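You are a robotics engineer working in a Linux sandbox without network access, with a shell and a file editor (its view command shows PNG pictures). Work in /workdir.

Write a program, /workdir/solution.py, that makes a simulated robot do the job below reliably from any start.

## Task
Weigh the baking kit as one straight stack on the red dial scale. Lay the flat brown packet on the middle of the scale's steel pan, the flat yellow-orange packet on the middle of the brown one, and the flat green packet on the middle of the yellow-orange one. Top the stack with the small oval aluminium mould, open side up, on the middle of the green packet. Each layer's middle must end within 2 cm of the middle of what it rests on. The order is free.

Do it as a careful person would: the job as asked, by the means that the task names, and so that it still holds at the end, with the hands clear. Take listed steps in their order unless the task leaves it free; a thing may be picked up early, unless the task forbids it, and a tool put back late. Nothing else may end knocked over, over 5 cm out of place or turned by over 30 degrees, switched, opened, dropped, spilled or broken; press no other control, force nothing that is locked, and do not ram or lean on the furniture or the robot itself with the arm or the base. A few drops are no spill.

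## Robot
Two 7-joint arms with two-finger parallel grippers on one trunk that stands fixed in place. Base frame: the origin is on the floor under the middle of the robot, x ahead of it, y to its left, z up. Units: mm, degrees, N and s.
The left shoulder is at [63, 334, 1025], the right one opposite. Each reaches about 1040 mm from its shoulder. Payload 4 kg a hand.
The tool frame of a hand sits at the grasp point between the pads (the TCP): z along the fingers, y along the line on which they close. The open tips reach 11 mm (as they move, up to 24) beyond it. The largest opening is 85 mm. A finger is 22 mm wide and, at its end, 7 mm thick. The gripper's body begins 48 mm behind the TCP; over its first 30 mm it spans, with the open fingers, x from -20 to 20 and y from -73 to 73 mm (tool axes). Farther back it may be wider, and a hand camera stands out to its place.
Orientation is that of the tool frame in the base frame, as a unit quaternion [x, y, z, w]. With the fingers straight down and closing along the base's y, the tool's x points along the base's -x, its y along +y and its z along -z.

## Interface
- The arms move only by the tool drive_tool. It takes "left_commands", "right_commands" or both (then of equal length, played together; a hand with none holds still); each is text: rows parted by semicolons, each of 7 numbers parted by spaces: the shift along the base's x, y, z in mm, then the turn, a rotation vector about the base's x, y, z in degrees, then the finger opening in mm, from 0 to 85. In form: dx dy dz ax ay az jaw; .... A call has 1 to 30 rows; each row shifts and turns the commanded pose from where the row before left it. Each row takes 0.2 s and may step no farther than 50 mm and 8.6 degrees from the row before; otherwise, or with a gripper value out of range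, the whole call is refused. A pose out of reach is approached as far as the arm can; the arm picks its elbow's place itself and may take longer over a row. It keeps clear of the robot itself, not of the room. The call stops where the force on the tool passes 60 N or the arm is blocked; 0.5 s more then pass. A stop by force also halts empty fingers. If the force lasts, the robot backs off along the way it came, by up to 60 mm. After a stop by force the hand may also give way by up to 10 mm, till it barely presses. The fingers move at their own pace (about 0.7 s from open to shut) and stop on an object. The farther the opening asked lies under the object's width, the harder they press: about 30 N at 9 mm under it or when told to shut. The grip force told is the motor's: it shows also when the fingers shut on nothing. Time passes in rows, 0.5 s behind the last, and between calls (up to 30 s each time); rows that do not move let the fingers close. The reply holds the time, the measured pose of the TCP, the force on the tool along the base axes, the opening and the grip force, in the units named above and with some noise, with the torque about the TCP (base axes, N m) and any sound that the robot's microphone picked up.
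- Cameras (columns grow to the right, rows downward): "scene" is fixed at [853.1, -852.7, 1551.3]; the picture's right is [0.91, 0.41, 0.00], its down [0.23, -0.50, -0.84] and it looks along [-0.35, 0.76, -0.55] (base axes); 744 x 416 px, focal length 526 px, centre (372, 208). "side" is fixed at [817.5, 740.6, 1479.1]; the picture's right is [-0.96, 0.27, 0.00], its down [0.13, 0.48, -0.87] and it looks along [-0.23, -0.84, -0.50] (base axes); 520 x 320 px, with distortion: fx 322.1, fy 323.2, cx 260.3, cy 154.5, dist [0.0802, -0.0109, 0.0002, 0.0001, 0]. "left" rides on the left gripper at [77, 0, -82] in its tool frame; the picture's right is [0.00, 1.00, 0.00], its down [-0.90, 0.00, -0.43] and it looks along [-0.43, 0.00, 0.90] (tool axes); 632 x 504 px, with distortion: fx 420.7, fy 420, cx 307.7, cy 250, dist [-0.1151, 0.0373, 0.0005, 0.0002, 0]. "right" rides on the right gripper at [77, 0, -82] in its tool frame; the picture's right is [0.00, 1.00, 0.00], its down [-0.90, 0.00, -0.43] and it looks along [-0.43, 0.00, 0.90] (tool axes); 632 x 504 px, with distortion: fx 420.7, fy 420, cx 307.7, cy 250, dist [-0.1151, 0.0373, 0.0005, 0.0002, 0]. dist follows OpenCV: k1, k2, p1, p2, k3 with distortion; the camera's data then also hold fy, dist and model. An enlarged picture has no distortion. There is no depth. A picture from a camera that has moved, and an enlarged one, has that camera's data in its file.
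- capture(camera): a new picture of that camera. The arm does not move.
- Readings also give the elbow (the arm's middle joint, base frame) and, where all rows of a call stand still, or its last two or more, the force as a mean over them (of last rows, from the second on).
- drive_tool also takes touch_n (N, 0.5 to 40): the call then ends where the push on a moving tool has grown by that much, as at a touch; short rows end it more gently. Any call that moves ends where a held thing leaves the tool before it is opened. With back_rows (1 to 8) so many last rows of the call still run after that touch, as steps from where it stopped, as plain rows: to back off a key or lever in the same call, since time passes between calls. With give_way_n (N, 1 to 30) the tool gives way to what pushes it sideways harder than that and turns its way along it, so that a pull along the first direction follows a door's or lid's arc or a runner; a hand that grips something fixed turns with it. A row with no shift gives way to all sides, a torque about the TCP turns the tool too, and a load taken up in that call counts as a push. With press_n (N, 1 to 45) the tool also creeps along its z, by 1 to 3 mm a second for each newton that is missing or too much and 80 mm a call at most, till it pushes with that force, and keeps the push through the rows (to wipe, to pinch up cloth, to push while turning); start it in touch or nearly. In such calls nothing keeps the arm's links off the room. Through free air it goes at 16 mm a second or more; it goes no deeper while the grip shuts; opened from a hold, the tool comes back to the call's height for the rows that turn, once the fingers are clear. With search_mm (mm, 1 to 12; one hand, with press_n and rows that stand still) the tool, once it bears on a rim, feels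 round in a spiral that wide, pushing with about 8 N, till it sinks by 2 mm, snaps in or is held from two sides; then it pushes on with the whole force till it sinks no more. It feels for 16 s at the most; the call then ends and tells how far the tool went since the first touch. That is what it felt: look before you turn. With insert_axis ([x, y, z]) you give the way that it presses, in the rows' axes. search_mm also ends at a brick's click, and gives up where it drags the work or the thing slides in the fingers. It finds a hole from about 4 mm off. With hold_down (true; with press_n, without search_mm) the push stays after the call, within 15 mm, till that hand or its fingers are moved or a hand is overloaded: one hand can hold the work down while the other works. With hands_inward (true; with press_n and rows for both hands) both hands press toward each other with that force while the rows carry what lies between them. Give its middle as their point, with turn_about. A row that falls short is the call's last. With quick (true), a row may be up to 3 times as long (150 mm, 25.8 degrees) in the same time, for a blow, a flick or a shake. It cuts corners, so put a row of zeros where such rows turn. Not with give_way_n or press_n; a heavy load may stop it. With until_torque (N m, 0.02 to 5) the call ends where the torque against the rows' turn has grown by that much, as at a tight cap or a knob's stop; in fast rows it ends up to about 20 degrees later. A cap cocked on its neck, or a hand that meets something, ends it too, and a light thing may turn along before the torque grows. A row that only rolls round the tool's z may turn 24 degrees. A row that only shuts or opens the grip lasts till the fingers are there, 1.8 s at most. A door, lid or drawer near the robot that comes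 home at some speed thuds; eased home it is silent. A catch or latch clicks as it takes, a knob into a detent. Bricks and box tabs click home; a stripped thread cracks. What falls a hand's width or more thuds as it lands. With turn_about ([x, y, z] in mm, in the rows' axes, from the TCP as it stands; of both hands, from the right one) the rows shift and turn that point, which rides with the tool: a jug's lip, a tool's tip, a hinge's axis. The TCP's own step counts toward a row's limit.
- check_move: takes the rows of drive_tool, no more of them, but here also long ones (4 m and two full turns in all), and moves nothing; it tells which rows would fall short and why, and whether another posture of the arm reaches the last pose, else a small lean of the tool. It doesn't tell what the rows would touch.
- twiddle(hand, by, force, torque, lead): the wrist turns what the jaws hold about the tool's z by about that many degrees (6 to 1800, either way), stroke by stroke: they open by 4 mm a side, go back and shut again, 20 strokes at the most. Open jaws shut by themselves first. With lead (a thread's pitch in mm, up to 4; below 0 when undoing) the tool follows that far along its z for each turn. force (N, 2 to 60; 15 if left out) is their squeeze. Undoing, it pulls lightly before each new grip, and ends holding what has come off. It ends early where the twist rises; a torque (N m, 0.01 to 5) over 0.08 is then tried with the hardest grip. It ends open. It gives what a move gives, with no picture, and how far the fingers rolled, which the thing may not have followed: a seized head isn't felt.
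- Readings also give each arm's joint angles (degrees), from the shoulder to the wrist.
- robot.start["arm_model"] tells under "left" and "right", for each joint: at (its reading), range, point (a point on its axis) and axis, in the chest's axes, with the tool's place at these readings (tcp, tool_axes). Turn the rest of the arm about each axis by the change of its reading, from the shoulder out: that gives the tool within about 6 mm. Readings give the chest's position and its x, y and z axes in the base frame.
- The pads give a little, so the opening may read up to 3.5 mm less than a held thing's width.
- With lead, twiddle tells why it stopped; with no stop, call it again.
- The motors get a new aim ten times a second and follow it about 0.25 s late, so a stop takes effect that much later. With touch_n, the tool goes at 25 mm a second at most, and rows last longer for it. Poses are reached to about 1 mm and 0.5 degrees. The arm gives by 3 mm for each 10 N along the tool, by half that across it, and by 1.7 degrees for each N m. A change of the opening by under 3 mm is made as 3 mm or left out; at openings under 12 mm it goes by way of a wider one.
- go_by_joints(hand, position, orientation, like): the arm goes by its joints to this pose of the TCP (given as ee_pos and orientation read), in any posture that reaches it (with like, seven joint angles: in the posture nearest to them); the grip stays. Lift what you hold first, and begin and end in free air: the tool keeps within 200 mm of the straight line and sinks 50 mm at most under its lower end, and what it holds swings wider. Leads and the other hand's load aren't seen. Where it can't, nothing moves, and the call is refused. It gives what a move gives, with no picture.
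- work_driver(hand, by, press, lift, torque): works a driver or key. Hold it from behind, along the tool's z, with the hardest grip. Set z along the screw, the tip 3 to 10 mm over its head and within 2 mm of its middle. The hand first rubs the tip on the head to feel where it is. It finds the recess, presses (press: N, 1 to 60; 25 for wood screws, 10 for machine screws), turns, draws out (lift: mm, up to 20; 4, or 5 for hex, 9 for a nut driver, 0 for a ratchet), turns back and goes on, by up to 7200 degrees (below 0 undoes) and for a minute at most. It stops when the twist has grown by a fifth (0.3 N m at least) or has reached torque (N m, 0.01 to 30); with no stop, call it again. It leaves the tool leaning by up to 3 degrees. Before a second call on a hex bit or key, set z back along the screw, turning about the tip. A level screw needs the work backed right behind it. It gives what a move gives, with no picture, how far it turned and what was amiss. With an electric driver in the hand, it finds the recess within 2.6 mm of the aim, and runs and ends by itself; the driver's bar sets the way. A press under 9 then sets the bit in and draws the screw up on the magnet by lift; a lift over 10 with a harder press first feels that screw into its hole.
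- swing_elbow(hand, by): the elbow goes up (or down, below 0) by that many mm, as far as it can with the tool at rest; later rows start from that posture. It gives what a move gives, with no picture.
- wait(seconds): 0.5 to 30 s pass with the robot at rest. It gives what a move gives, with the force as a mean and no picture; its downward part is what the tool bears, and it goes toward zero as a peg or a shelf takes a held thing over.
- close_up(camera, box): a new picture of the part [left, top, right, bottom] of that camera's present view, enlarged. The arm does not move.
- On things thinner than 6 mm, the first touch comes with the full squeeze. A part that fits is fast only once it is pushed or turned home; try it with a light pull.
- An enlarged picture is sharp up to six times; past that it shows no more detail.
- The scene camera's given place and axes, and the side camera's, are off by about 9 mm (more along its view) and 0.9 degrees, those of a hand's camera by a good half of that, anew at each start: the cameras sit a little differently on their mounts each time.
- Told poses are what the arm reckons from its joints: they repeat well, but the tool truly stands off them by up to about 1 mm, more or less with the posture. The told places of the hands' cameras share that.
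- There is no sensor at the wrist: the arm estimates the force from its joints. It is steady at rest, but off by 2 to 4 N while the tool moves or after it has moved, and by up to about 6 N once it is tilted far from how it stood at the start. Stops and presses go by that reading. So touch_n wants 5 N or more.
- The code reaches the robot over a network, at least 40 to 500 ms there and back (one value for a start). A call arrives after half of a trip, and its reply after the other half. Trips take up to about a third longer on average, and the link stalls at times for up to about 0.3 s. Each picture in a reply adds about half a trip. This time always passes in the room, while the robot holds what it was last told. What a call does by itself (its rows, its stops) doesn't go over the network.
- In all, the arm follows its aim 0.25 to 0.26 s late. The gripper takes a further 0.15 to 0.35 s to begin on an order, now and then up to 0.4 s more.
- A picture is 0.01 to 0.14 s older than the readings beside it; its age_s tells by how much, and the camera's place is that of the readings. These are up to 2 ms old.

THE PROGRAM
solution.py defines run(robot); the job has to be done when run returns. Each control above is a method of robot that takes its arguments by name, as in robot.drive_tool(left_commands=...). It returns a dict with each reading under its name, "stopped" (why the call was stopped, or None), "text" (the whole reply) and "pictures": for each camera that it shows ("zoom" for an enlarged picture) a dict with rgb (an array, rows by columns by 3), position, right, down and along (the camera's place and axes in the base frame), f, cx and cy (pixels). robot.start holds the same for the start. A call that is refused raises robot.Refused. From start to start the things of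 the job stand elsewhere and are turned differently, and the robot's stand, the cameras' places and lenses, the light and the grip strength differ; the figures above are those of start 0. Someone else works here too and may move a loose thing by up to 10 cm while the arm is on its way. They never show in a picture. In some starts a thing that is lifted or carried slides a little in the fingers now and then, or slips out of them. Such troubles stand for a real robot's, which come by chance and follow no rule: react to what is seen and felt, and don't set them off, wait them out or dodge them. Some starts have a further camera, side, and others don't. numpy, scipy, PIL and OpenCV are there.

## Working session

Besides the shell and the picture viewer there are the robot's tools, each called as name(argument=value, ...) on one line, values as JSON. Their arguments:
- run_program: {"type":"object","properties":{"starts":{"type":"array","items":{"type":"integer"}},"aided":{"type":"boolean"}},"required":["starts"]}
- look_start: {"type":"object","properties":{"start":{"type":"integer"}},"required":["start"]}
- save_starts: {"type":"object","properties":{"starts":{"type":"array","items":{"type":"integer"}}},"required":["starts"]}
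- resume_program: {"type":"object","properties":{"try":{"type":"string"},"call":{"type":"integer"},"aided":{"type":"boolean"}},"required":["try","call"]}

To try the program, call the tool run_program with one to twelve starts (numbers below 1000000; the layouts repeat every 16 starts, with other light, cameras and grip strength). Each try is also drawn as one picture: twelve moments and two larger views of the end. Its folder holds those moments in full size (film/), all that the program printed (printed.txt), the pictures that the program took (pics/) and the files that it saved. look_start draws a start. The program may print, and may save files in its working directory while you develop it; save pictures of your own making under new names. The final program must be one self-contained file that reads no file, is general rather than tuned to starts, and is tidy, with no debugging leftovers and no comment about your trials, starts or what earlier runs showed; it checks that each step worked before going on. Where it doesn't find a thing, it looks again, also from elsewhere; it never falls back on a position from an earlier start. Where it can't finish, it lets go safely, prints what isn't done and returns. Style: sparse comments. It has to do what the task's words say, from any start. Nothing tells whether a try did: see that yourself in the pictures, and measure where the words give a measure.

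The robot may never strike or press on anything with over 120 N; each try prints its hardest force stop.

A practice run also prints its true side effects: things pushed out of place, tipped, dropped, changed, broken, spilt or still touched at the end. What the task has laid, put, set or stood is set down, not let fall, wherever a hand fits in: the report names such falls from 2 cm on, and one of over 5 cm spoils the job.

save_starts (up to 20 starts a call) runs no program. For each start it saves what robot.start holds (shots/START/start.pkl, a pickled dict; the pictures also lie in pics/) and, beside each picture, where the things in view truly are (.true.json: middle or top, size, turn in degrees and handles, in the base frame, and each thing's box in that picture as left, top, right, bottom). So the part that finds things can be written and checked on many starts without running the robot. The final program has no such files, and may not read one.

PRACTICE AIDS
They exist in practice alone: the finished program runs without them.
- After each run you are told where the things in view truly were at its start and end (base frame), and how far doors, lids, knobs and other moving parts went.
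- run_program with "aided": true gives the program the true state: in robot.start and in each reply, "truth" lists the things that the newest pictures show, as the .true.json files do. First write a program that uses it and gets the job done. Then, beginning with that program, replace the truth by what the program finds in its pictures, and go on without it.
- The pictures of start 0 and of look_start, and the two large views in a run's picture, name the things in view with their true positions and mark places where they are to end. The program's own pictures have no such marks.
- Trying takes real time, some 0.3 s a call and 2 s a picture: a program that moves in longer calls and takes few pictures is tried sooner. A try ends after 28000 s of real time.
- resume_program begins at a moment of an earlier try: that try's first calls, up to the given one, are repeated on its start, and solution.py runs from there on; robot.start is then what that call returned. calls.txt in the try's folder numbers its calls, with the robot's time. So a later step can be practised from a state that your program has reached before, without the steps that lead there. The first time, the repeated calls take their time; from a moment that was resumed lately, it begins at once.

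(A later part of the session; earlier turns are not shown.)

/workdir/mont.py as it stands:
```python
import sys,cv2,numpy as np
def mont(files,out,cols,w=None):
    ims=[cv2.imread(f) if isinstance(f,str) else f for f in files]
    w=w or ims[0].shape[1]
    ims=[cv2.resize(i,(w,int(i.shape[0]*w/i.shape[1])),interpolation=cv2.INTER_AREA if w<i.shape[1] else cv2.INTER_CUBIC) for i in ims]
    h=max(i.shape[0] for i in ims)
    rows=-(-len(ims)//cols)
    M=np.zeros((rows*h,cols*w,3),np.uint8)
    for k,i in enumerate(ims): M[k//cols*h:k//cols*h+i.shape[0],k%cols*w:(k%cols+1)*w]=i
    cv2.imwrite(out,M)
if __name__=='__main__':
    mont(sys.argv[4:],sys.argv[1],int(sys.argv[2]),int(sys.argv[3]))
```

View /workdir/v/a.png

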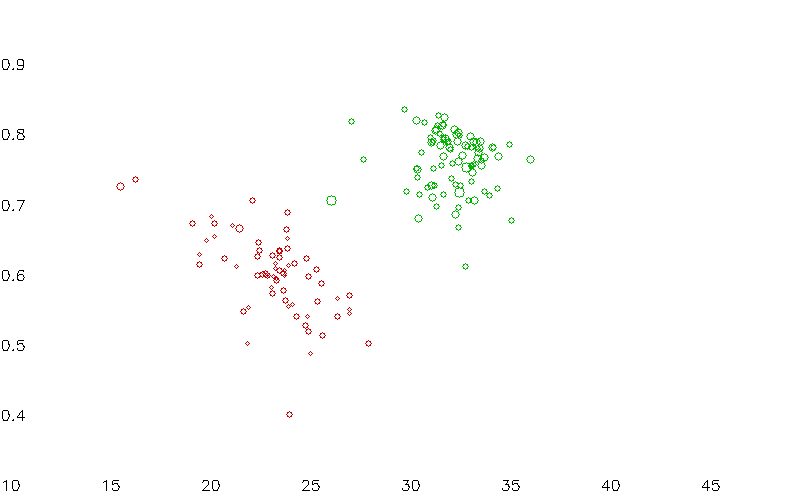

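```bash
cd /workdir && ls && wc -l src/*.py
```

```text
__pycache__
cal.pkl
data.py
dump.py
lib.py
m1.py
m2.py
mont.py
pics
runs
shots
solution.py
src
start0
t_cal.py
t_col.py
t_find.py
t_see.py
t_size.py
v
  119 src/a_head.py
  139 src/b_cam.py
  211 src/c_see.py
  469 total
```

```bash
cd /workdir && cat src/a_head.py src/b_cam.py
```

```text
"""Stack three packets and the oval mould on the pan of the dial scale."""
import heapq
import itertools
import math
from dataclasses import dataclass, replace

import cv2
import numpy as np
from scipy.optimize import least_squares
from scipy.spatial.transform import Rotation

HANDS = ('right', 'left')
SIDE = {'right': -1, 'left': 1}
PACKETS = ('brown packet', 'yellow packet', 'green packet')
MOULD = 'mould'
LAYERS = PACKETS + (MOULD,)

# Sizes of the things, in mm and degrees.
PACKET_WIDTH, PACKET_HEIGHT = 55.0, 12.4
MOULD_RIM, MOULD_BASE, MOULD_HEIGHT = (66.2, 45.7), (54.0, 36.5), 37.0
PAN_HALF, PAN_FLOOR, PAN_RIM = (84.4, 99.6), 200.0, 215.0
BASKET_HALF, BASKET_RIM, BASKET_FLOOR = (184.0, 112.0), 70.0, 18.0

# The arm: shoulder to elbow, elbow to wrist, wrist to TCP.
UPPER_ARM, FOREARM, TOOL = 420.8, 314.3, 309.5
READY_JOINTS = [0, 20, 0, 90, 0, 50, 0]


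class Trouble(Exception):
    """A step did not work; the job looks again and tries anew."""


# ---------------------------------------------------------------- geometry

def wrap(angle, period=360.0):
    return (angle + period / 2) % period - period / 2


def direction(angle):
    return np.array([math.cos(math.radians(angle)), math.sin(math.radians(angle)), 0.0])


def spin(axis, angle):
    return Rotation.from_euler(axis, angle, degrees=True).as_matrix()


def axes_of(pose):
    """Tool axes of poses [x, y, z, heading, tilt, roll].

    The fingers lean by tilt from straight down toward heading, with the camera on top,
    and the whole is rolled about the heading.
    """
    h, t, r = np.moveaxis(np.radians(np.asarray(pose, float)[..., 3:]), -1, 0)
    zero = np.zeros_like(h)
    ahead = np.stack([np.cos(h), np.sin(h), zero], -1)
    level = np.stack([-np.sin(h), np.cos(h), zero], -1)
    up = np.array([0, 0, 1.0]) * np.cos(r)[..., None] - level * np.sin(r)[..., None]
    x = ahead * np.cos(t)[..., None] + up * np.sin(t)[..., None]
    z = ahead * np.sin(t)[..., None] - up * np.cos(t)[..., None]
    return np.stack([x, np.cross(z, x), z], -1)


def shifted(pose, shift):
    return np.r_[pose[:3] + np.asarray(shift, float), pose[3:]]


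def tip_reach(opening):
    """How far the fingertips lie beyond the TCP; they advance as the jaws close."""
    return 11 + 57.15 * (np.sqrt(1 - (opening / 114.3 - 0.092) ** 2) - 0.758)


def tip_depth(opening, tilt):
    """How far the lowest corner of a tilted fingertip lies below the TCP."""
    return tip_reach(opening) * math.cos(math.radians(tilt)) + 11 * math.sin(math.radians(tilt))


def rounded_box(a, b, radius, count):
    t = np.radians(np.linspace(0, 90, 12))
    arc = np.c_[a - radius + radius * np.cos(t), b - radius + radius * np.sin(t)]
    loop = np.vstack([arc, arc[::-1] * (-1, 1), -arc, arc[::-1] * (1, -1), arc[:1]])
    run = np.r_[0, np.cumsum(np.linalg.norm(np.diff(loop, axis=0), axis=1))]
    at = np.linspace(0, run[-1], count, endpoint=False)
    return np.c_[np.interp(at, run, loop[:, 0]), np.interp(at, run, loop[:, 1])]


def ellipse(a, b, count):
    t = np.linspace(0, 2 * np.pi, count, endpoint=False)
    return np.c_[a * np.cos(t), b * np.sin(t)]


def lifted(points, height):
    return np.c_[points, np.full(len(points), height)]


@dataclass
class Thing:
    """Where a thing is: the middle of its underside, and its axes."""
    name: str
    pos: np.ndarray
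    axes: np.ndarray
    score: float = 1.0

    @property
    def yaw(self):
        return math.degrees(math.atan2(self.axes[1, 0], self.axes[0, 0]))

    @property
    def lean(self):
        return math.degrees(math.acos(np.clip(self.axes[2, 2], -1, 1)))

    def world(self, points):
        return np.asarray(points, float) @ self.axes.T + self.pos

    def away(self, other):
        return float(np.linalg.norm(self.pos[:2] - other.pos[:2]))


def flat(name, pos, yaw, score=1.0):
    return Thing(name, np.array(pos, float), spin('z', yaw), score)


# ---------------------------------------------------------------- cameras

class View:
    """A picture with its camera; hidden marks what the hand itself covers."""

    def __init__(self, picture, camera, opening=85.0):
        self.camera = camera
        self.rgb = np.ascontiguousarray(picture['rgb'], dtype=np.uint8)
        u, _, vt = np.linalg.svd(np.column_stack([picture[k] for k in ('right', 'down', 'along')]))
        self.told = np.array(picture['position'], float), u @ vt
        self.pos, self.axes = self.told
        self.focal = np.array([picture['f'], picture.get('fy') or picture['f']], float)
        self.centre = np.array([picture['cx'], picture['cy']], float)
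        self.dist = np.zeros(5) if picture.get('dist') is None else np.array(picture['dist'], float)
        self.hidden = np.zeros(self.rgb.shape[:2], np.uint8)
        if camera in HANDS:
            self.hide_fingers(opening)
        self.soft = cv2.GaussianBlur(self.rgb.astype(np.float32), (0, 0), 0.8) + 20
        self.tone = opponent(np.log(self.soft))

    def remount(self, error):
        """Correct the told place by a shift and a turn in the camera's own axes."""
        pos, axes = self.told
        self.pos, self.axes = pos + axes @ error[:3], axes @ Rotation.from_rotvec(error[3:], degrees=True).as_matrix()
        return self

    def pixels(self, local):
        x, y = np.moveaxis(local[..., :2] / np.maximum(local[..., 2:], 1e-3), -1, 0)
        k1, k2, p1, p2, k3 = self.dist
        r2 = x * x + y * y
        gain = 1 + np.minimum(r2, 1.5) * (k1 + np.minimum(r2, 1.5) * (k2 + np.minimum(r2, 1.5) * k3))
        bent = np.stack([x * gain + 2 * p1 * x * y + p2 * (r2 + 2 * x * x),
                         y * gain + p1 * (r2 + 2 * y * y) + 2 * p2 * x * y], -1)
        return np.clip(bent * self.focal + self.centre, -5000, 5000)

    def project(self, points):
        return self.pixels((np.asarray(points, float) - self.pos) @ self.axes)

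    def local_rays(self, pixels):
        matrix = np.array([[self.focal[0], 0, self.centre[0]], [0, self.focal[1], self.centre[1]], [0, 0, 1]])
        xy = cv2.undistortPoints(np.asarray(pixels, float).reshape(-1, 1, 2), matrix, self.dist)
        rays = lifted(xy.reshape(-1, 2), 1.0)
        return rays / np.linalg.norm(rays, axis=1, keepdims=True)

    def shows(self, pixels, border=4):
        height, width = self.hidden.shape
        u, v = np.moveaxis(np.round(pixels).astype(int), -1, 0)
        inside = (u >= border) & (u < width - border) & (v >= border) & (v < height - border)
        return inside & (self.hidden[np.clip(v, 0, height - 1), np.clip(u, 0, width - 1)] == 0)

    def hide(self, pixels, margin=10):
        hull = cv2.convexHull(np.round(pixels).astype(np.int32))
        cv2.fillConvexPoly(self.hidden, hull, 1)
        cv2.polylines(self.hidden, [hull], True, 1, 2 * margin)

    def hide_fingers(self, opening):
        mount = np.array([[0, 1, 0], [-0.902, 0, -0.432], [-0.432, 0, 0.902]])
        tip, half = tip_reach(opening), opening / 2
        parts = [((-12, 12), (half - 2, half + 12), (tip - 38, tip + 1)),
                 ((-17, 17), (half - 1, half + 32), (tip - 62, tip - 36))]
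        for side, (xs, ys, zs) in itertools.product((-1, 1), parts):
            corners = np.array(list(itertools.product(xs, ys, zs))) * (1, side, 1)
            self.hide(self.pixels((corners - (77, 0, -82)) @ mount.T), 16)


def opponent(rgb):
    """Brightness and two colour channels."""
    red, green, blue = np.moveaxis(rgb, -1, 0)
    return np.stack([(red + green + blue) / 3, red - green, 0.7 * (green - blue)], -1)


def sample(image, pixels):
    where = np.asarray(pixels, np.float32)
    return cv2.remap(image, where[..., 0], where[..., 1], cv2.INTER_LINEAR, borderMode=cv2.BORDER_REPLICATE)


def crossing(origin_a, ray_a, origin_b, ray_b):
    """Where pairs of rays come closest, and the angle by which they miss."""
    normal = np.cross(ray_a, ray_b)
    size = np.maximum((normal ** 2).sum(1), 1e-9)
    gap = origin_b - origin_a
    reach_a = (np.cross(gap, ray_b) * normal).sum(1) / size
    reach_b = (np.cross(gap, ray_a) * normal).sum(1) / size
    miss = (gap * normal).sum(1) / np.sqrt(size) / np.maximum(np.hypot(reach_a, reach_b), 1)
    return origin_a + ray_a * reach_a[:, None], miss, np.minimum(reach_a, reach_b)


def calibrate(views):
    """Find a hand camera's mounting error from features that its views share, and their places."""
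    sift, matcher = cv2.SIFT_create(2500, contrastThreshold=0.03), cv2.BFMatcher()
    features = []
    for view in views:
        grey = cv2.createCLAHE(2.0, (4, 4)).apply(cv2.cvtColor(view.rgb, cv2.COLOR_RGB2GRAY))
        features.append(sift.detectAndCompute(grey, 1 - view.hidden))
    index, rays = [], []
    for i, j in itertools.combinations(range(len(views)), 2):
        (keys_i, desc_i), (keys_j, desc_j) = features[i], features[j]
        if min(len(keys_i), len(keys_j)) < 2:
            continue
        good = [a for a, b in matcher.knnMatch(desc_i, desc_j, k=2) if a.distance < 0.78 * b.distance]
        good = sorted(good, key=lambda m: m.distance)[:200]
        if good:
            index += [(i, j)] * len(good)
            rays.append(np.stack([views[i].local_rays([keys_i[m.queryIdx].pt for m in good]),
                                  views[j].local_rays([keys_j[m.trainIdx].pt for m in good])], 1))
    if len(index) < 30:
        return np.zeros(6), np.zeros((0, 3))
    index, rays = np.array(index), np.vstack(rays)
    told_pos, told_axes = (np.array([v.told[k] for v in views]) for k in (0, 1))
    spread = np.vstack([[3.5] * 3 + [0.35] * 3] + [[0.4] * 3 + [0.05] * 3] * len(views))

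    def meet(x):
        errors = x.reshape(-1, 6) * spread
        errors = errors[0] + errors[1:]
        pos = told_pos + np.einsum('vij,vj->vi', told_axes, errors[:, :3])
        axes = told_axes @ Rotation.from_rotvec(errors[:, 3:], degrees=True).as_matrix()
        world = np.einsum('nkij,nkj->nki', axes[index], rays)
        return crossing(pos[index[:, 0]], world[:, 0], pos[index[:, 1]], world[:, 1])

    x = np.zeros(spread.size)
    for gate, scale in ((0.035, 0.01), (0.012, 0.003), (0.004, 0.0012), (0.003, 0.001)):
        _, miss, reach = meet(x)
        keep = (abs(miss) < gate) & (reach > 120) & (reach < 1800)
        weight = keep / np.sqrt(1 + (miss / scale) ** 2) / 0.0015
        x = least_squares(lambda x: np.r_[meet(x)[1] * weight, x], x, max_nfev=8).x
    return x[:6] * spread[0], meet(x)[0][keep]


def counter_height(points):
    """The lowest level at working height on which many features lie."""
    heights = points[(points[:, 0] > 350) & (points[:, 2] > 500), 2]
    if len(heights) < 20:
        return None
    levels = np.arange(heights.min(), heights.max() + 1)
    count = np.array([(abs(heights - z) < 4).sum() for z in levels])
    first = levels[np.argmax(count > 0.4 * count.max())]
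    return float(np.median(heights[abs(heights - first - 3) < 7]))
```

```bash
cd /workdir && cat src/c_see.py && cat t_see.py t_find.py lib.py solution.py
```

```text
# ---------------------------------------------------------------- finding things

@dataclass(frozen=True)
class Shape:
    """Closed outlines of a thing in its own axes, and how much each tone channel counts."""
    loops: tuple
    channels: tuple
    grain: float


def packet_outline():
    loop = rounded_box(45.2, 29.2, 5, 64)
    loop[:, 1] *= 0.97 + 0.03 * (loop[:, 0] / 45) ** 2
    return lifted(loop, PACKET_HEIGHT / 2)


PACKET_SHAPE = Shape((packet_outline(),), (0.5, 1.5, 1.5), 2.2)
SHAPES = {
    **{name: PACKET_SHAPE for name in PACKETS},
    MOULD: Shape((lifted(ellipse(*MOULD_RIM, 72), MOULD_HEIGHT),), (1.5, 1.0, 1.0), 2.5),
    'scale': Shape((lifted(rounded_box(*PAN_HALF, 30, 120), PAN_RIM),), (1.5, 0.7, 0.7), 4.0),
    'basket': Shape((lifted(ellipse(*BASKET_HALF, 120), BASKET_RIM),), (0.0, 1.5, 0.5), 8.0),
}


def normals_of(loop):
    along = np.roll(loop, -1, 0) - np.roll(loop, 1, 0)
    return np.c_[along[:, 1], -along[:, 0]] / np.maximum(np.linalg.norm(along[:, :2], axis=1), 1e-9)[:, None]


def search(name, view, level, box, count=3):
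    """The best places for a thing's outline in one view, if it stands flat at this level."""
    shape = SHAPES[name]
    loop, grain = shape.loops[0], shape.grain
    radius = int(np.linalg.norm(loop[:, :2], axis=1).max() / grain) + 2
    xs, ys = (np.arange(lo - radius * grain, hi + radius * grain, grain / 2) for lo, hi in box)
    grid = np.stack(np.broadcast_arrays(xs[None], ys[:, None], level + loop[0, 2]), -1)
    pixels = view.project(grid)
    seen = view.shows(pixels[::2, ::2]).astype(np.float32)
    if seen.sum() < radius ** 2:
        return []
    rows, columns = (np.flatnonzero(seen.any(axis)) for axis in (1, 0))
    crop = tuple(slice(max(k[0] - radius // 2, 0), k[-1] + radius // 2) for k in (rows, columns))
    top = cv2.pyrDown(sample(view.tone, pixels))[crop] * np.float32(shape.channels)
    seen, grid = seen[crop], grid[::2, ::2][crop]
    gx, gy = (cv2.Sobel(top, cv2.CV_32F, *order) / 8 for order in ((1, 0), (0, 1)))
    xx, yy, xy = (cv2.GaussianBlur((a * b).sum(2), (0, 0), 0.7) for a, b in ((gx, gx), (gy, gy), (gx, gy)))
    fields = [f * seen / (xx + yy + 0.04 ** 2) for f in (xx - yy, 2 * xy)] + [seen]
    best, best_yaw = np.zeros_like(seen), np.zeros_like(seen)
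    for yaw in np.arange(-90, 90, 7.5):
        turned = loop @ spin('z', yaw).T
        nx, ny = normals_of(turned).T
        u, v = (np.round(turned[:, :2] / grain).astype(int) + radius).T
        sums = []
        for field, weight in zip(fields, (nx * nx - ny * ny, 2 * nx * ny, 1.0)):
            kernel = np.zeros((2 * radius + 1,) * 2, np.float32)
            np.add.at(kernel, (v, u), weight / len(loop))
            sums.append(cv2.filter2D(field, -1, kernel, borderType=cv2.BORDER_CONSTANT))
        score = (sums[0] + sums[1]) / np.maximum(0.7 * sums[2] + 0.3, 0.75)
        best_yaw[score > best] = yaw
        best = np.maximum(best, score)
    found = []
    for _ in range(count):
        v, u = np.unravel_index(best.argmax(), best.shape)
        if best[v, u] < 0.35:
            break
        found.append(flat(name, (*grid[v, u, :2], level), float(best_yaw[v, u]), float(best[v, u])))
        cv2.circle(best, (int(u), int(v)), radius // 3, 0, -1)
    return found


def edges_near(thing, view, reach):
    """For points of the outline: where the picture has an edge within reach (mm) across it."""
    shape = SHAPES[thing.name]
    points = np.vstack(shape.loops)
    pixels = [view.project(thing.world(loop)) for loop in shape.loops]
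    normals, pixels = np.vstack([normals_of(p) for p in pixels]), np.vstack(pixels)
    per_mm = view.focal[0] / np.linalg.norm(thing.world(points[0] * (0, 0, 1)) - view.pos)
    span = max(reach * per_mm, 2.5)
    steps = np.arange(-math.ceil(span) - 1, math.ceil(span) + 1.1, 0.5)
    along = normals[:, ::-1] * (1, -1)
    lines = pixels[:, None] + steps[None, :, None] * normals[:, None]
    profile = sum(sample(view.soft, lines + k * along[:, None]) for k in (-1.5, 0, 1.5))
    profile = opponent(profile / profile.mean((1, 2), keepdims=True)) * shape.channels
    strength = np.linalg.norm(profile[:, 2:] - profile[:, :-2], axis=2)
    steps = steps[1:-1]
    peak = np.zeros_like(strength, bool)
    peak[:, 1:-1] = (strength[:, 1:-1] >= strength[:, 2:]) & (strength[:, 1:-1] > strength[:, :-2])
    pick = (peak * np.sqrt(strength) * np.exp(-0.5 * (steps / span) ** 2)).argmax(1)
    shown = view.shows(pixels)
    good = shown & (pick > 0) & (strength[np.arange(len(pick)), pick] > 0.035)
    close = good & (abs(steps[pick]) <= max(1.1, 1.2 * per_mm))
    return points[good], (pixels + steps[pick, None] * normals)[good], normals[good], close.sum(), shown.mean()


def support(thing, view):
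    """The share of the outline that a view confirms, and the share that it shows."""
    *_, close, shown = edges_near(thing, view, 3)
    return close / max(shown, 0.3) / sum(map(len, SHAPES[thing.name].loops)), shown


def fit(thing, views, rise=1.0, lean=0.0, reach=6.0):
    """Settle a thing's outline on the edges; rise and lean say how unsure its height and level are."""
    spread = np.array([30, 30, rise, lean, lean, 20.0])

    def moved(x):
        x = x * spread
        return replace(thing, pos=thing.pos + x[:3], axes=Rotation.from_rotvec(x[3:], degrees=True).as_matrix() @ thing.axes)

    x = np.zeros(6)
    for span in (reach, reach, 0.6 * reach, 3, 2):
        edges = [(view, *edges_near(moved(x), view, span)[:3]) for view in views]

        def misses(x):
            now = moved(x)
            return np.concatenate([((view.project(now.world(points)) - pixels) * normals).sum(1)
                                   for view, points, pixels, normals in edges])

        for _ in range(3):
            miss = misses(x)
            if len(miss) < 12:
                return replace(thing, score=0.0)
            weight = 0.4 / np.sqrt(1 + (miss / max(1.0, 1.5 * np.median(abs(miss)))) ** 2)
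            slope = np.column_stack([(misses(x + step) - miss) / 0.01 for step in 0.01 * np.eye(6)]) * weight[:, None]
            x = x - np.linalg.solve(slope.T @ slope + np.eye(6), slope.T @ (miss * weight) + x)
    result = moved(x)
    result.score = max(share * min(1, 0.4 + shown) for share, shown in (support(result, v) for v in views))
    return result


def colour_inside(thing, view):
    """Hue (degrees), saturation and brightness within a thing's outline, and how even the colour is."""
    loop = SHAPES[thing.name].loops[0]
    pixels = view.project(thing.world(np.vstack([loop * (k, k, 1) for k in (0.65, 0.75, 0.85)])))
    pixels = pixels[view.shows(pixels)]
    if len(pixels) < 20:
        return 0.0, 0.0, 0.0, 0.0
    rgb = np.median(sample(view.rgb, pixels[None])[0], 0)
    tint = sample(view.tone, pixels[None])[0][:, 1:]
    even = np.mean(np.linalg.norm(tint - np.median(tint, 0), axis=1) < 0.16)
    hue, saturation, value = cv2.cvtColor(np.float32(rgb / 255)[None, None], cv2.COLOR_RGB2HSV)[0, 0]
    return float(hue), float(saturation), float(value), float(even)


def yellowness(thing, view):
    hue, saturation, _, _ = colour_inside(thing, view)
    return hue + 40 * saturation


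def kind_by_colour(thing, view, divide):
    """What the outline is, judged by the colour inside; divide parts brown from yellow."""
    hue, saturation, value, even = colour_inside(thing, view)
    if thing.name == 'basket':
        return thing.name if saturation > 0.55 and hue < 30 else None
    if thing.name not in PACKETS:
        return thing.name if saturation < 0.5 and 0.12 < value < 0.9 and even > 0.6 else None
    if saturation < 0.3 or value < 0.14 or even < 0.45:
        return None
    if 60 < hue < 160:
        return PACKETS[2]
    return PACKETS[hue + 40 * saturation > divide] if 12 < hue < 55 else None


def sightings(name, views, level, box, rise):
    """Distinct things of this shape, best first, each with the views that confirm it."""
    needed = {'basket': 0.4, 'scale': 0.5}.get(name, 0.62)
    found = []
    for view in views:
        for guess in search(name, view, level, box, 6 if name in PACKETS else 2):
            if any(guess.away(other) < 12 and view in seen for other, seen in found):
                continue
            thing = fit(guess, [view], rise, reach=2 * SHAPES[name].grain + 2)
            kind = kind_by_colour(thing, view, 0)
            if thing.score < needed or kind is None:
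                continue
            tries = [(fit(thing, [other], 1, reach=8), other) for other in views]
            seen = [v for t, v in tries if t.score > needed and t.away(thing) < 14 and kind_by_colour(t, v, 0) == kind]
            if seen:
                found.append((fit(thing, seen, rise), seen))
    found.sort(key=lambda pair: -pair[0].score * (1 + math.log(len(pair[1]))))
    return [pair for i, pair in enumerate(found) if all(pair[0].away(other) > 12 for other, _ in found[:i])]


class Ground:
    """Where the counter is bare, from how dark and colourless it looks."""
    STEP, ORIGIN, SIZE = 8.0, np.array([250.0, -900.0]), (110, 226)

    def __init__(self, views, level, packets):
        cells = np.stack(np.indices(self.SIZE), -1) * self.STEP + self.ORIGIN
        shown, dark = np.zeros(self.SIZE), np.zeros(self.SIZE)
        for view in views:
            pixels = view.project(np.dstack([cells, np.full(self.SIZE, level)]))
            light, redness, greenness = np.moveaxis(sample(cv2.GaussianBlur(view.tone, (0, 0), 3), pixels), -1, 0)
            seen = view.shows(pixels)
            shown += seen
            dark += seen & (light < math.log(135)) & (redness < 0.3) & (greenness - redness < 0.2)
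        for packet in packets:
            local = (cells - packet.pos[:2]) @ packet.axes[:2, :2]
            under = (abs(local) < (56, 40)).all(-1)
            dark[under] = shown[under] = 1
        bare = cv2.medianBlur(np.uint8((dark > 0.65 * shown) & (dark > 0)), 3)
        self.room = cv2.distanceTransform(np.pad(bare, 1), cv2.DIST_L2, 5)[1:-1, 1:-1] * self.STEP
        self.passable = cv2.medianBlur(np.uint8(dark > 0), 3) > 0
        self.spots = cells[::4, ::4][self.room[::4, ::4] > 70]

    def at(self, grid, points):
        index = np.round((np.asarray(points)[..., :2] - self.ORIGIN) / self.STEP).astype(int)
        index = np.clip(index, 0, np.array(self.SIZE) - 1)
        return grid[index[..., 0], index[..., 1]]
import time,pickle
exec(''.join(open(f'src/{n}.py').read() for n in ('a_head','b_cam','c_see')))
from data import *
cal=pickle.load(open('cal.pkl','rb'))
N={'brown packet':'cornstarch','yellow packet':'muscovado','green packet':'pandan','mould':'llanera','scale':'dial','basket':'llanera'}
def tthing(n,T):
    t=T[N[n]]; c=t.get('centre',t.get('top'))
    z={'mould':898}.get(n,880)
    return flat(n,(c[0],c[1],z),{'mould':0,'scale':0,'basket':-6}.get(n,90))
if __name__=='__main__':
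  import collections
  E=collections.defaultdict(list); C=collections.defaultdict(list)
  for s in (1,3,4,6,8,10,12,15):
    T=true(s)
    for f in sorted(glob.glob(f'runs/007_start{s}/pics/*.png')):
        h=f[:-4].split('_')[-1]
        if h not in HANDS: continue
        v=View(pic(f),h).remount(cal[s,h])
        for n in N:
            t=tthing(n,T)
            sh,shown=support(t,v)
            if shown<.8: continue
            r=fit(t,[v],rise=.3); r2=fit(t,[v],rise=30)
            d=np.linalg.norm(v.pos-t.pos-(0,0,SHAPES[n].loops[0][0,2]))
            E[n if n not in PACKETS else 'packet',d<330].append([*(r.pos-t.pos)[:2],wrap(r.yaw-t.yaw,180),r.score,(r2.pos-t.pos)[2]])
            if r.score>.6: C[n].append(colour_inside(r,v))
  np.set_printoptions(precision=2,suppress=True,linewidth=150)
  for k,e in E.items():
    e=np.array(e); print(k,len(e),'med',np.median(e,0),'p10',np.percentile(e,10,0),'p90',np.percentile(e,90,0))
  for k,e in C.items():
    e=np.array(e); print(k,len(e),'min',e.min(0),'med',np.median(e,0),'max',e.max(0))
from t_see import *
from mont import mont
ims=[]
for s in (1,3,4,6,8,10,12,15):
    T=true(s); V=[]
    for h in HANDS:
        V+=[View(pic(f),h).remount(cal[s,h]) for f in sorted(glob.glob(f'runs/007_start{s}/pics/*_{h}.png'))[:5]]
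    t0=time.time(); o=[]; P=[]
    for n in ('brown packet','mould','scale','basket'):
        for t,seen in sightings(n,V,886+(12 if n=='mould' else 0),((400,1000),(-750,750)),12):
            k=kind_by_colour(t,seen[0],54.5); tt=tthing(k,T)
            if n in PACKETS: P.append(t)
            o.append('%s %s y%.0f s%.2f n%d'%(k[:3],np.round(t.pos-tt.pos).astype(int),wrap(t.yaw-tt.yaw,180),t.score,len(seen)))
    print(s,round(time.time()-t0,1),' | '.join(o))
    g=Ground(V,880,P); im=np.dstack([g.passable*120,np.minimum(g.room*2,255),(g.room>70)*255]).astype(np.uint8)[::-1,::-1].copy(); im[109-27]=255; ims.append(im)
mont(ims,'v/a.png',3,452)
import math, pickle
import numpy as np, cv2
from scipy.spatial.transform import Rotation as Rot

def aim(heading, tilt, roll=0.0):
    """Tool axes: fingers lean by tilt from straight down toward heading, camera on top."""
    h, t = math.radians(heading), math.radians(tilt)
    z = np.array([math.sin(t)*math.cos(h), math.sin(t)*math.sin(h), -math.cos(t)])
    x = np.array([math.cos(t)*math.cos(h), math.cos(t)*math.sin(h), math.sin(t)])
    R = np.column_stack([x, np.cross(z, x), z])
    return R @ Rot.from_euler('x', roll, degrees=True).as_matrix()

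class Cam:
    def __init__(s, p):
        s.rgb = p.get('rgb'); s.pos = np.array(p['position'], float)
        R = np.column_stack([p['right'], p['down'], p['along']]).astype(float)
        u, _, vt = np.linalg.svd(R); s.R = u @ vt
        s.K = np.array([[p['f'],0,p['cx']],[0,p.get('fy') or p['f'],p['cy']],[0,0,1.]])
        d = p.get('dist'); s.dist = np.zeros(5) if d is None else np.array(d, float)
    def project(s, P):
        q = (np.asarray(P, float).reshape(-1,3) - s.pos) @ s.R
        return cv2.projectPoints(q, np.zeros(3), np.zeros(3), s.K, s.dist)[0].reshape(-1,2)
    def rays(s, uv):
        n = cv2.undistortPoints(np.asarray(uv, float).reshape(-1,1,2), s.K, s.dist).reshape(-1,2)
        return np.c_[n, np.ones(len(n))] @ s.R.T
    def on_plane(s, uv, z):
        r = s.rays(uv); return s.pos + r*((z-s.pos[2])/r[:,2])[:,None]

class Bot:
    def __init__(s, robot):
        s.r = robot; s.st = robot.start; s.jaw = {h: min(85, robot.start[h+'_width']) for h in ('left','right')}; s.shots = {}
    def pose(s, h):
        return np.array(s.st[h+'_ee_pos'], float), Rot.from_quat(s.st[h+'_orientation']).as_matrix()
    def rows(s, h, way, jaw=None, step=40, turn=7):
        p, R = s.pose(h); out = []
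        if jaw is not None: s.jaw[h] = jaw
        for q, S in way:
            q = np.array(q, float); S = R if S is None else S
            rv = Rot.from_matrix(S @ R.T).as_rotvec(degrees=True)
            n = max(1, math.ceil(max(np.linalg.norm(q-p)/step, np.linalg.norm(rv)/turn)))
            out += ['%.2f %.2f %.2f %.3f %.3f %.3f %.1f' % (*((q-p)/n), *(rv/n), s.jaw[h])]*n
            p, R = q, S
        return out
    def go(s, h, way, jaw=None, step=40, turn=7, hold=0, **kw):
        rows = s.rows(h, way, jaw, step, turn) + ['0 0 0 0 0 0 %.1f' % s.jaw[h]]*hold
        for i in range(0, len(rows), 30):
            s.st = s.r.drive_tool(**{h+'_commands': '; '.join(rows[i:i+30])}, **kw)
            if s.st['stopped']: break
        p, R = s.pose(h); S = way[-1][1]
        print(h, 'at', p, 'err', np.round(p-way[-1][0],1), 0 if S is None else round(float(np.degrees(Rot.from_matrix(S@R.T).magnitude())),1), 'F', s.st[h+'_contact_force'], 'w', s.st[h+'_width'], s.st[h+'_grasp_force'], 'q', s.st[h+'_joint angles'], 'elbow', s.st[h+'_elbow'], 'stop', s.st['stopped'], 'pics', list(s.st.get('pictures', {})))
        return s.st
    def snap(s, name, cam, box=None):
        st = s.r.capture(camera=cam) if box is None else s.r.close_up(camera=cam, box=box)
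        p = st['pictures'][cam if box is None else 'zoom']
        s.shots[name] = dict(p, state={k:v for k,v in st.items() if k!='pictures'})
        cv2.imwrite('x_'+name+'.png', p['rgb'][...,::-1])
        pickle.dump(s.shots, open('shots.pkl','wb'))
        return Cam(p)

def ext(w):
    s = w/2/57.15 - 0.092
    return 11 + 57.15*(math.sqrt(1-s*s) - 0.758)
def truth(b, *names):
    st = b.r.capture(camera='scene')
    for t in st['truth']:
        if any(n in t['name'] for n in names): print('   TRUE', t['name'], t.get('centre'), t.get('yaw'), t.get('tilt'), t.get('foot_top_z'), t.get('now',''))
    return {t['name']:t for t in st['truth']}
import sys; sys.path.insert(0,'/workdir')
from lib import *
def run(robot):
    b=Bot(robot)
    T={t['name']:t for t in robot.start['truth']}
    def gj(h,p,hd,t):
        b.st=robot.go_by_joints(hand=h,position=list(p),orientation=list(Rot.from_matrix(aim(hd,t)).as_quat()),like=[0,20,0,90,0,50,0])
        print(h,b.pose(h)[0],b.st[h+'_joint angles'],b.st['stopped'])
    gj('left',(470,480,1270),-35,45); robot.capture(camera='left')
    gj('right',(470,-520,1270),35,45); robot.capture(camera='right')
    for h,s in (('right',-1),('left',1)):
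        for p,hd,t in (((560,s*330,1280),0,50),((540,s*60,1240),s*40,55),((640,s*150,1270),-s*30,25)):
            b.go(h,[(p,aim(hd,t))]); robot.capture(camera=h)
        b.go(h,[((470,s*500,1270),aim(0,40))])
    for n in ('cornstarch packet','pandan packet'):
        c=T[n]['centre']
        h='right' if c[1]<0 else 'left'; s=1 if h=='left' else -1
        x=min(c[0]-30,640)
        b.go(h,[((x,c[1],1200),aim(0,30)),((x,c[1],1030),aim(0,30))]); robot.capture(camera=h)
        b.go(h,[((x,c[1],1200),aim(0,30)),((470,s*500,1270),aim(0,40))])
    c=T['llanera mould']['centre']
    b.go('left',[((c[0]-20,c[1]-20,1200),aim(0,35)),((c[0]-10,c[1]-20,1030),aim(0,35))]); robot.capture(camera='left')
    b.go('left',[((470,500,1270),aim(0,40))])
    c=T['dial scale pan']['top']
    b.go('right',[((c[0]-60,c[1],1250),aim(0,42))]); robot.capture(camera='right')
    b.go('right',[((470,-500,1270),aim(0,40))])
```

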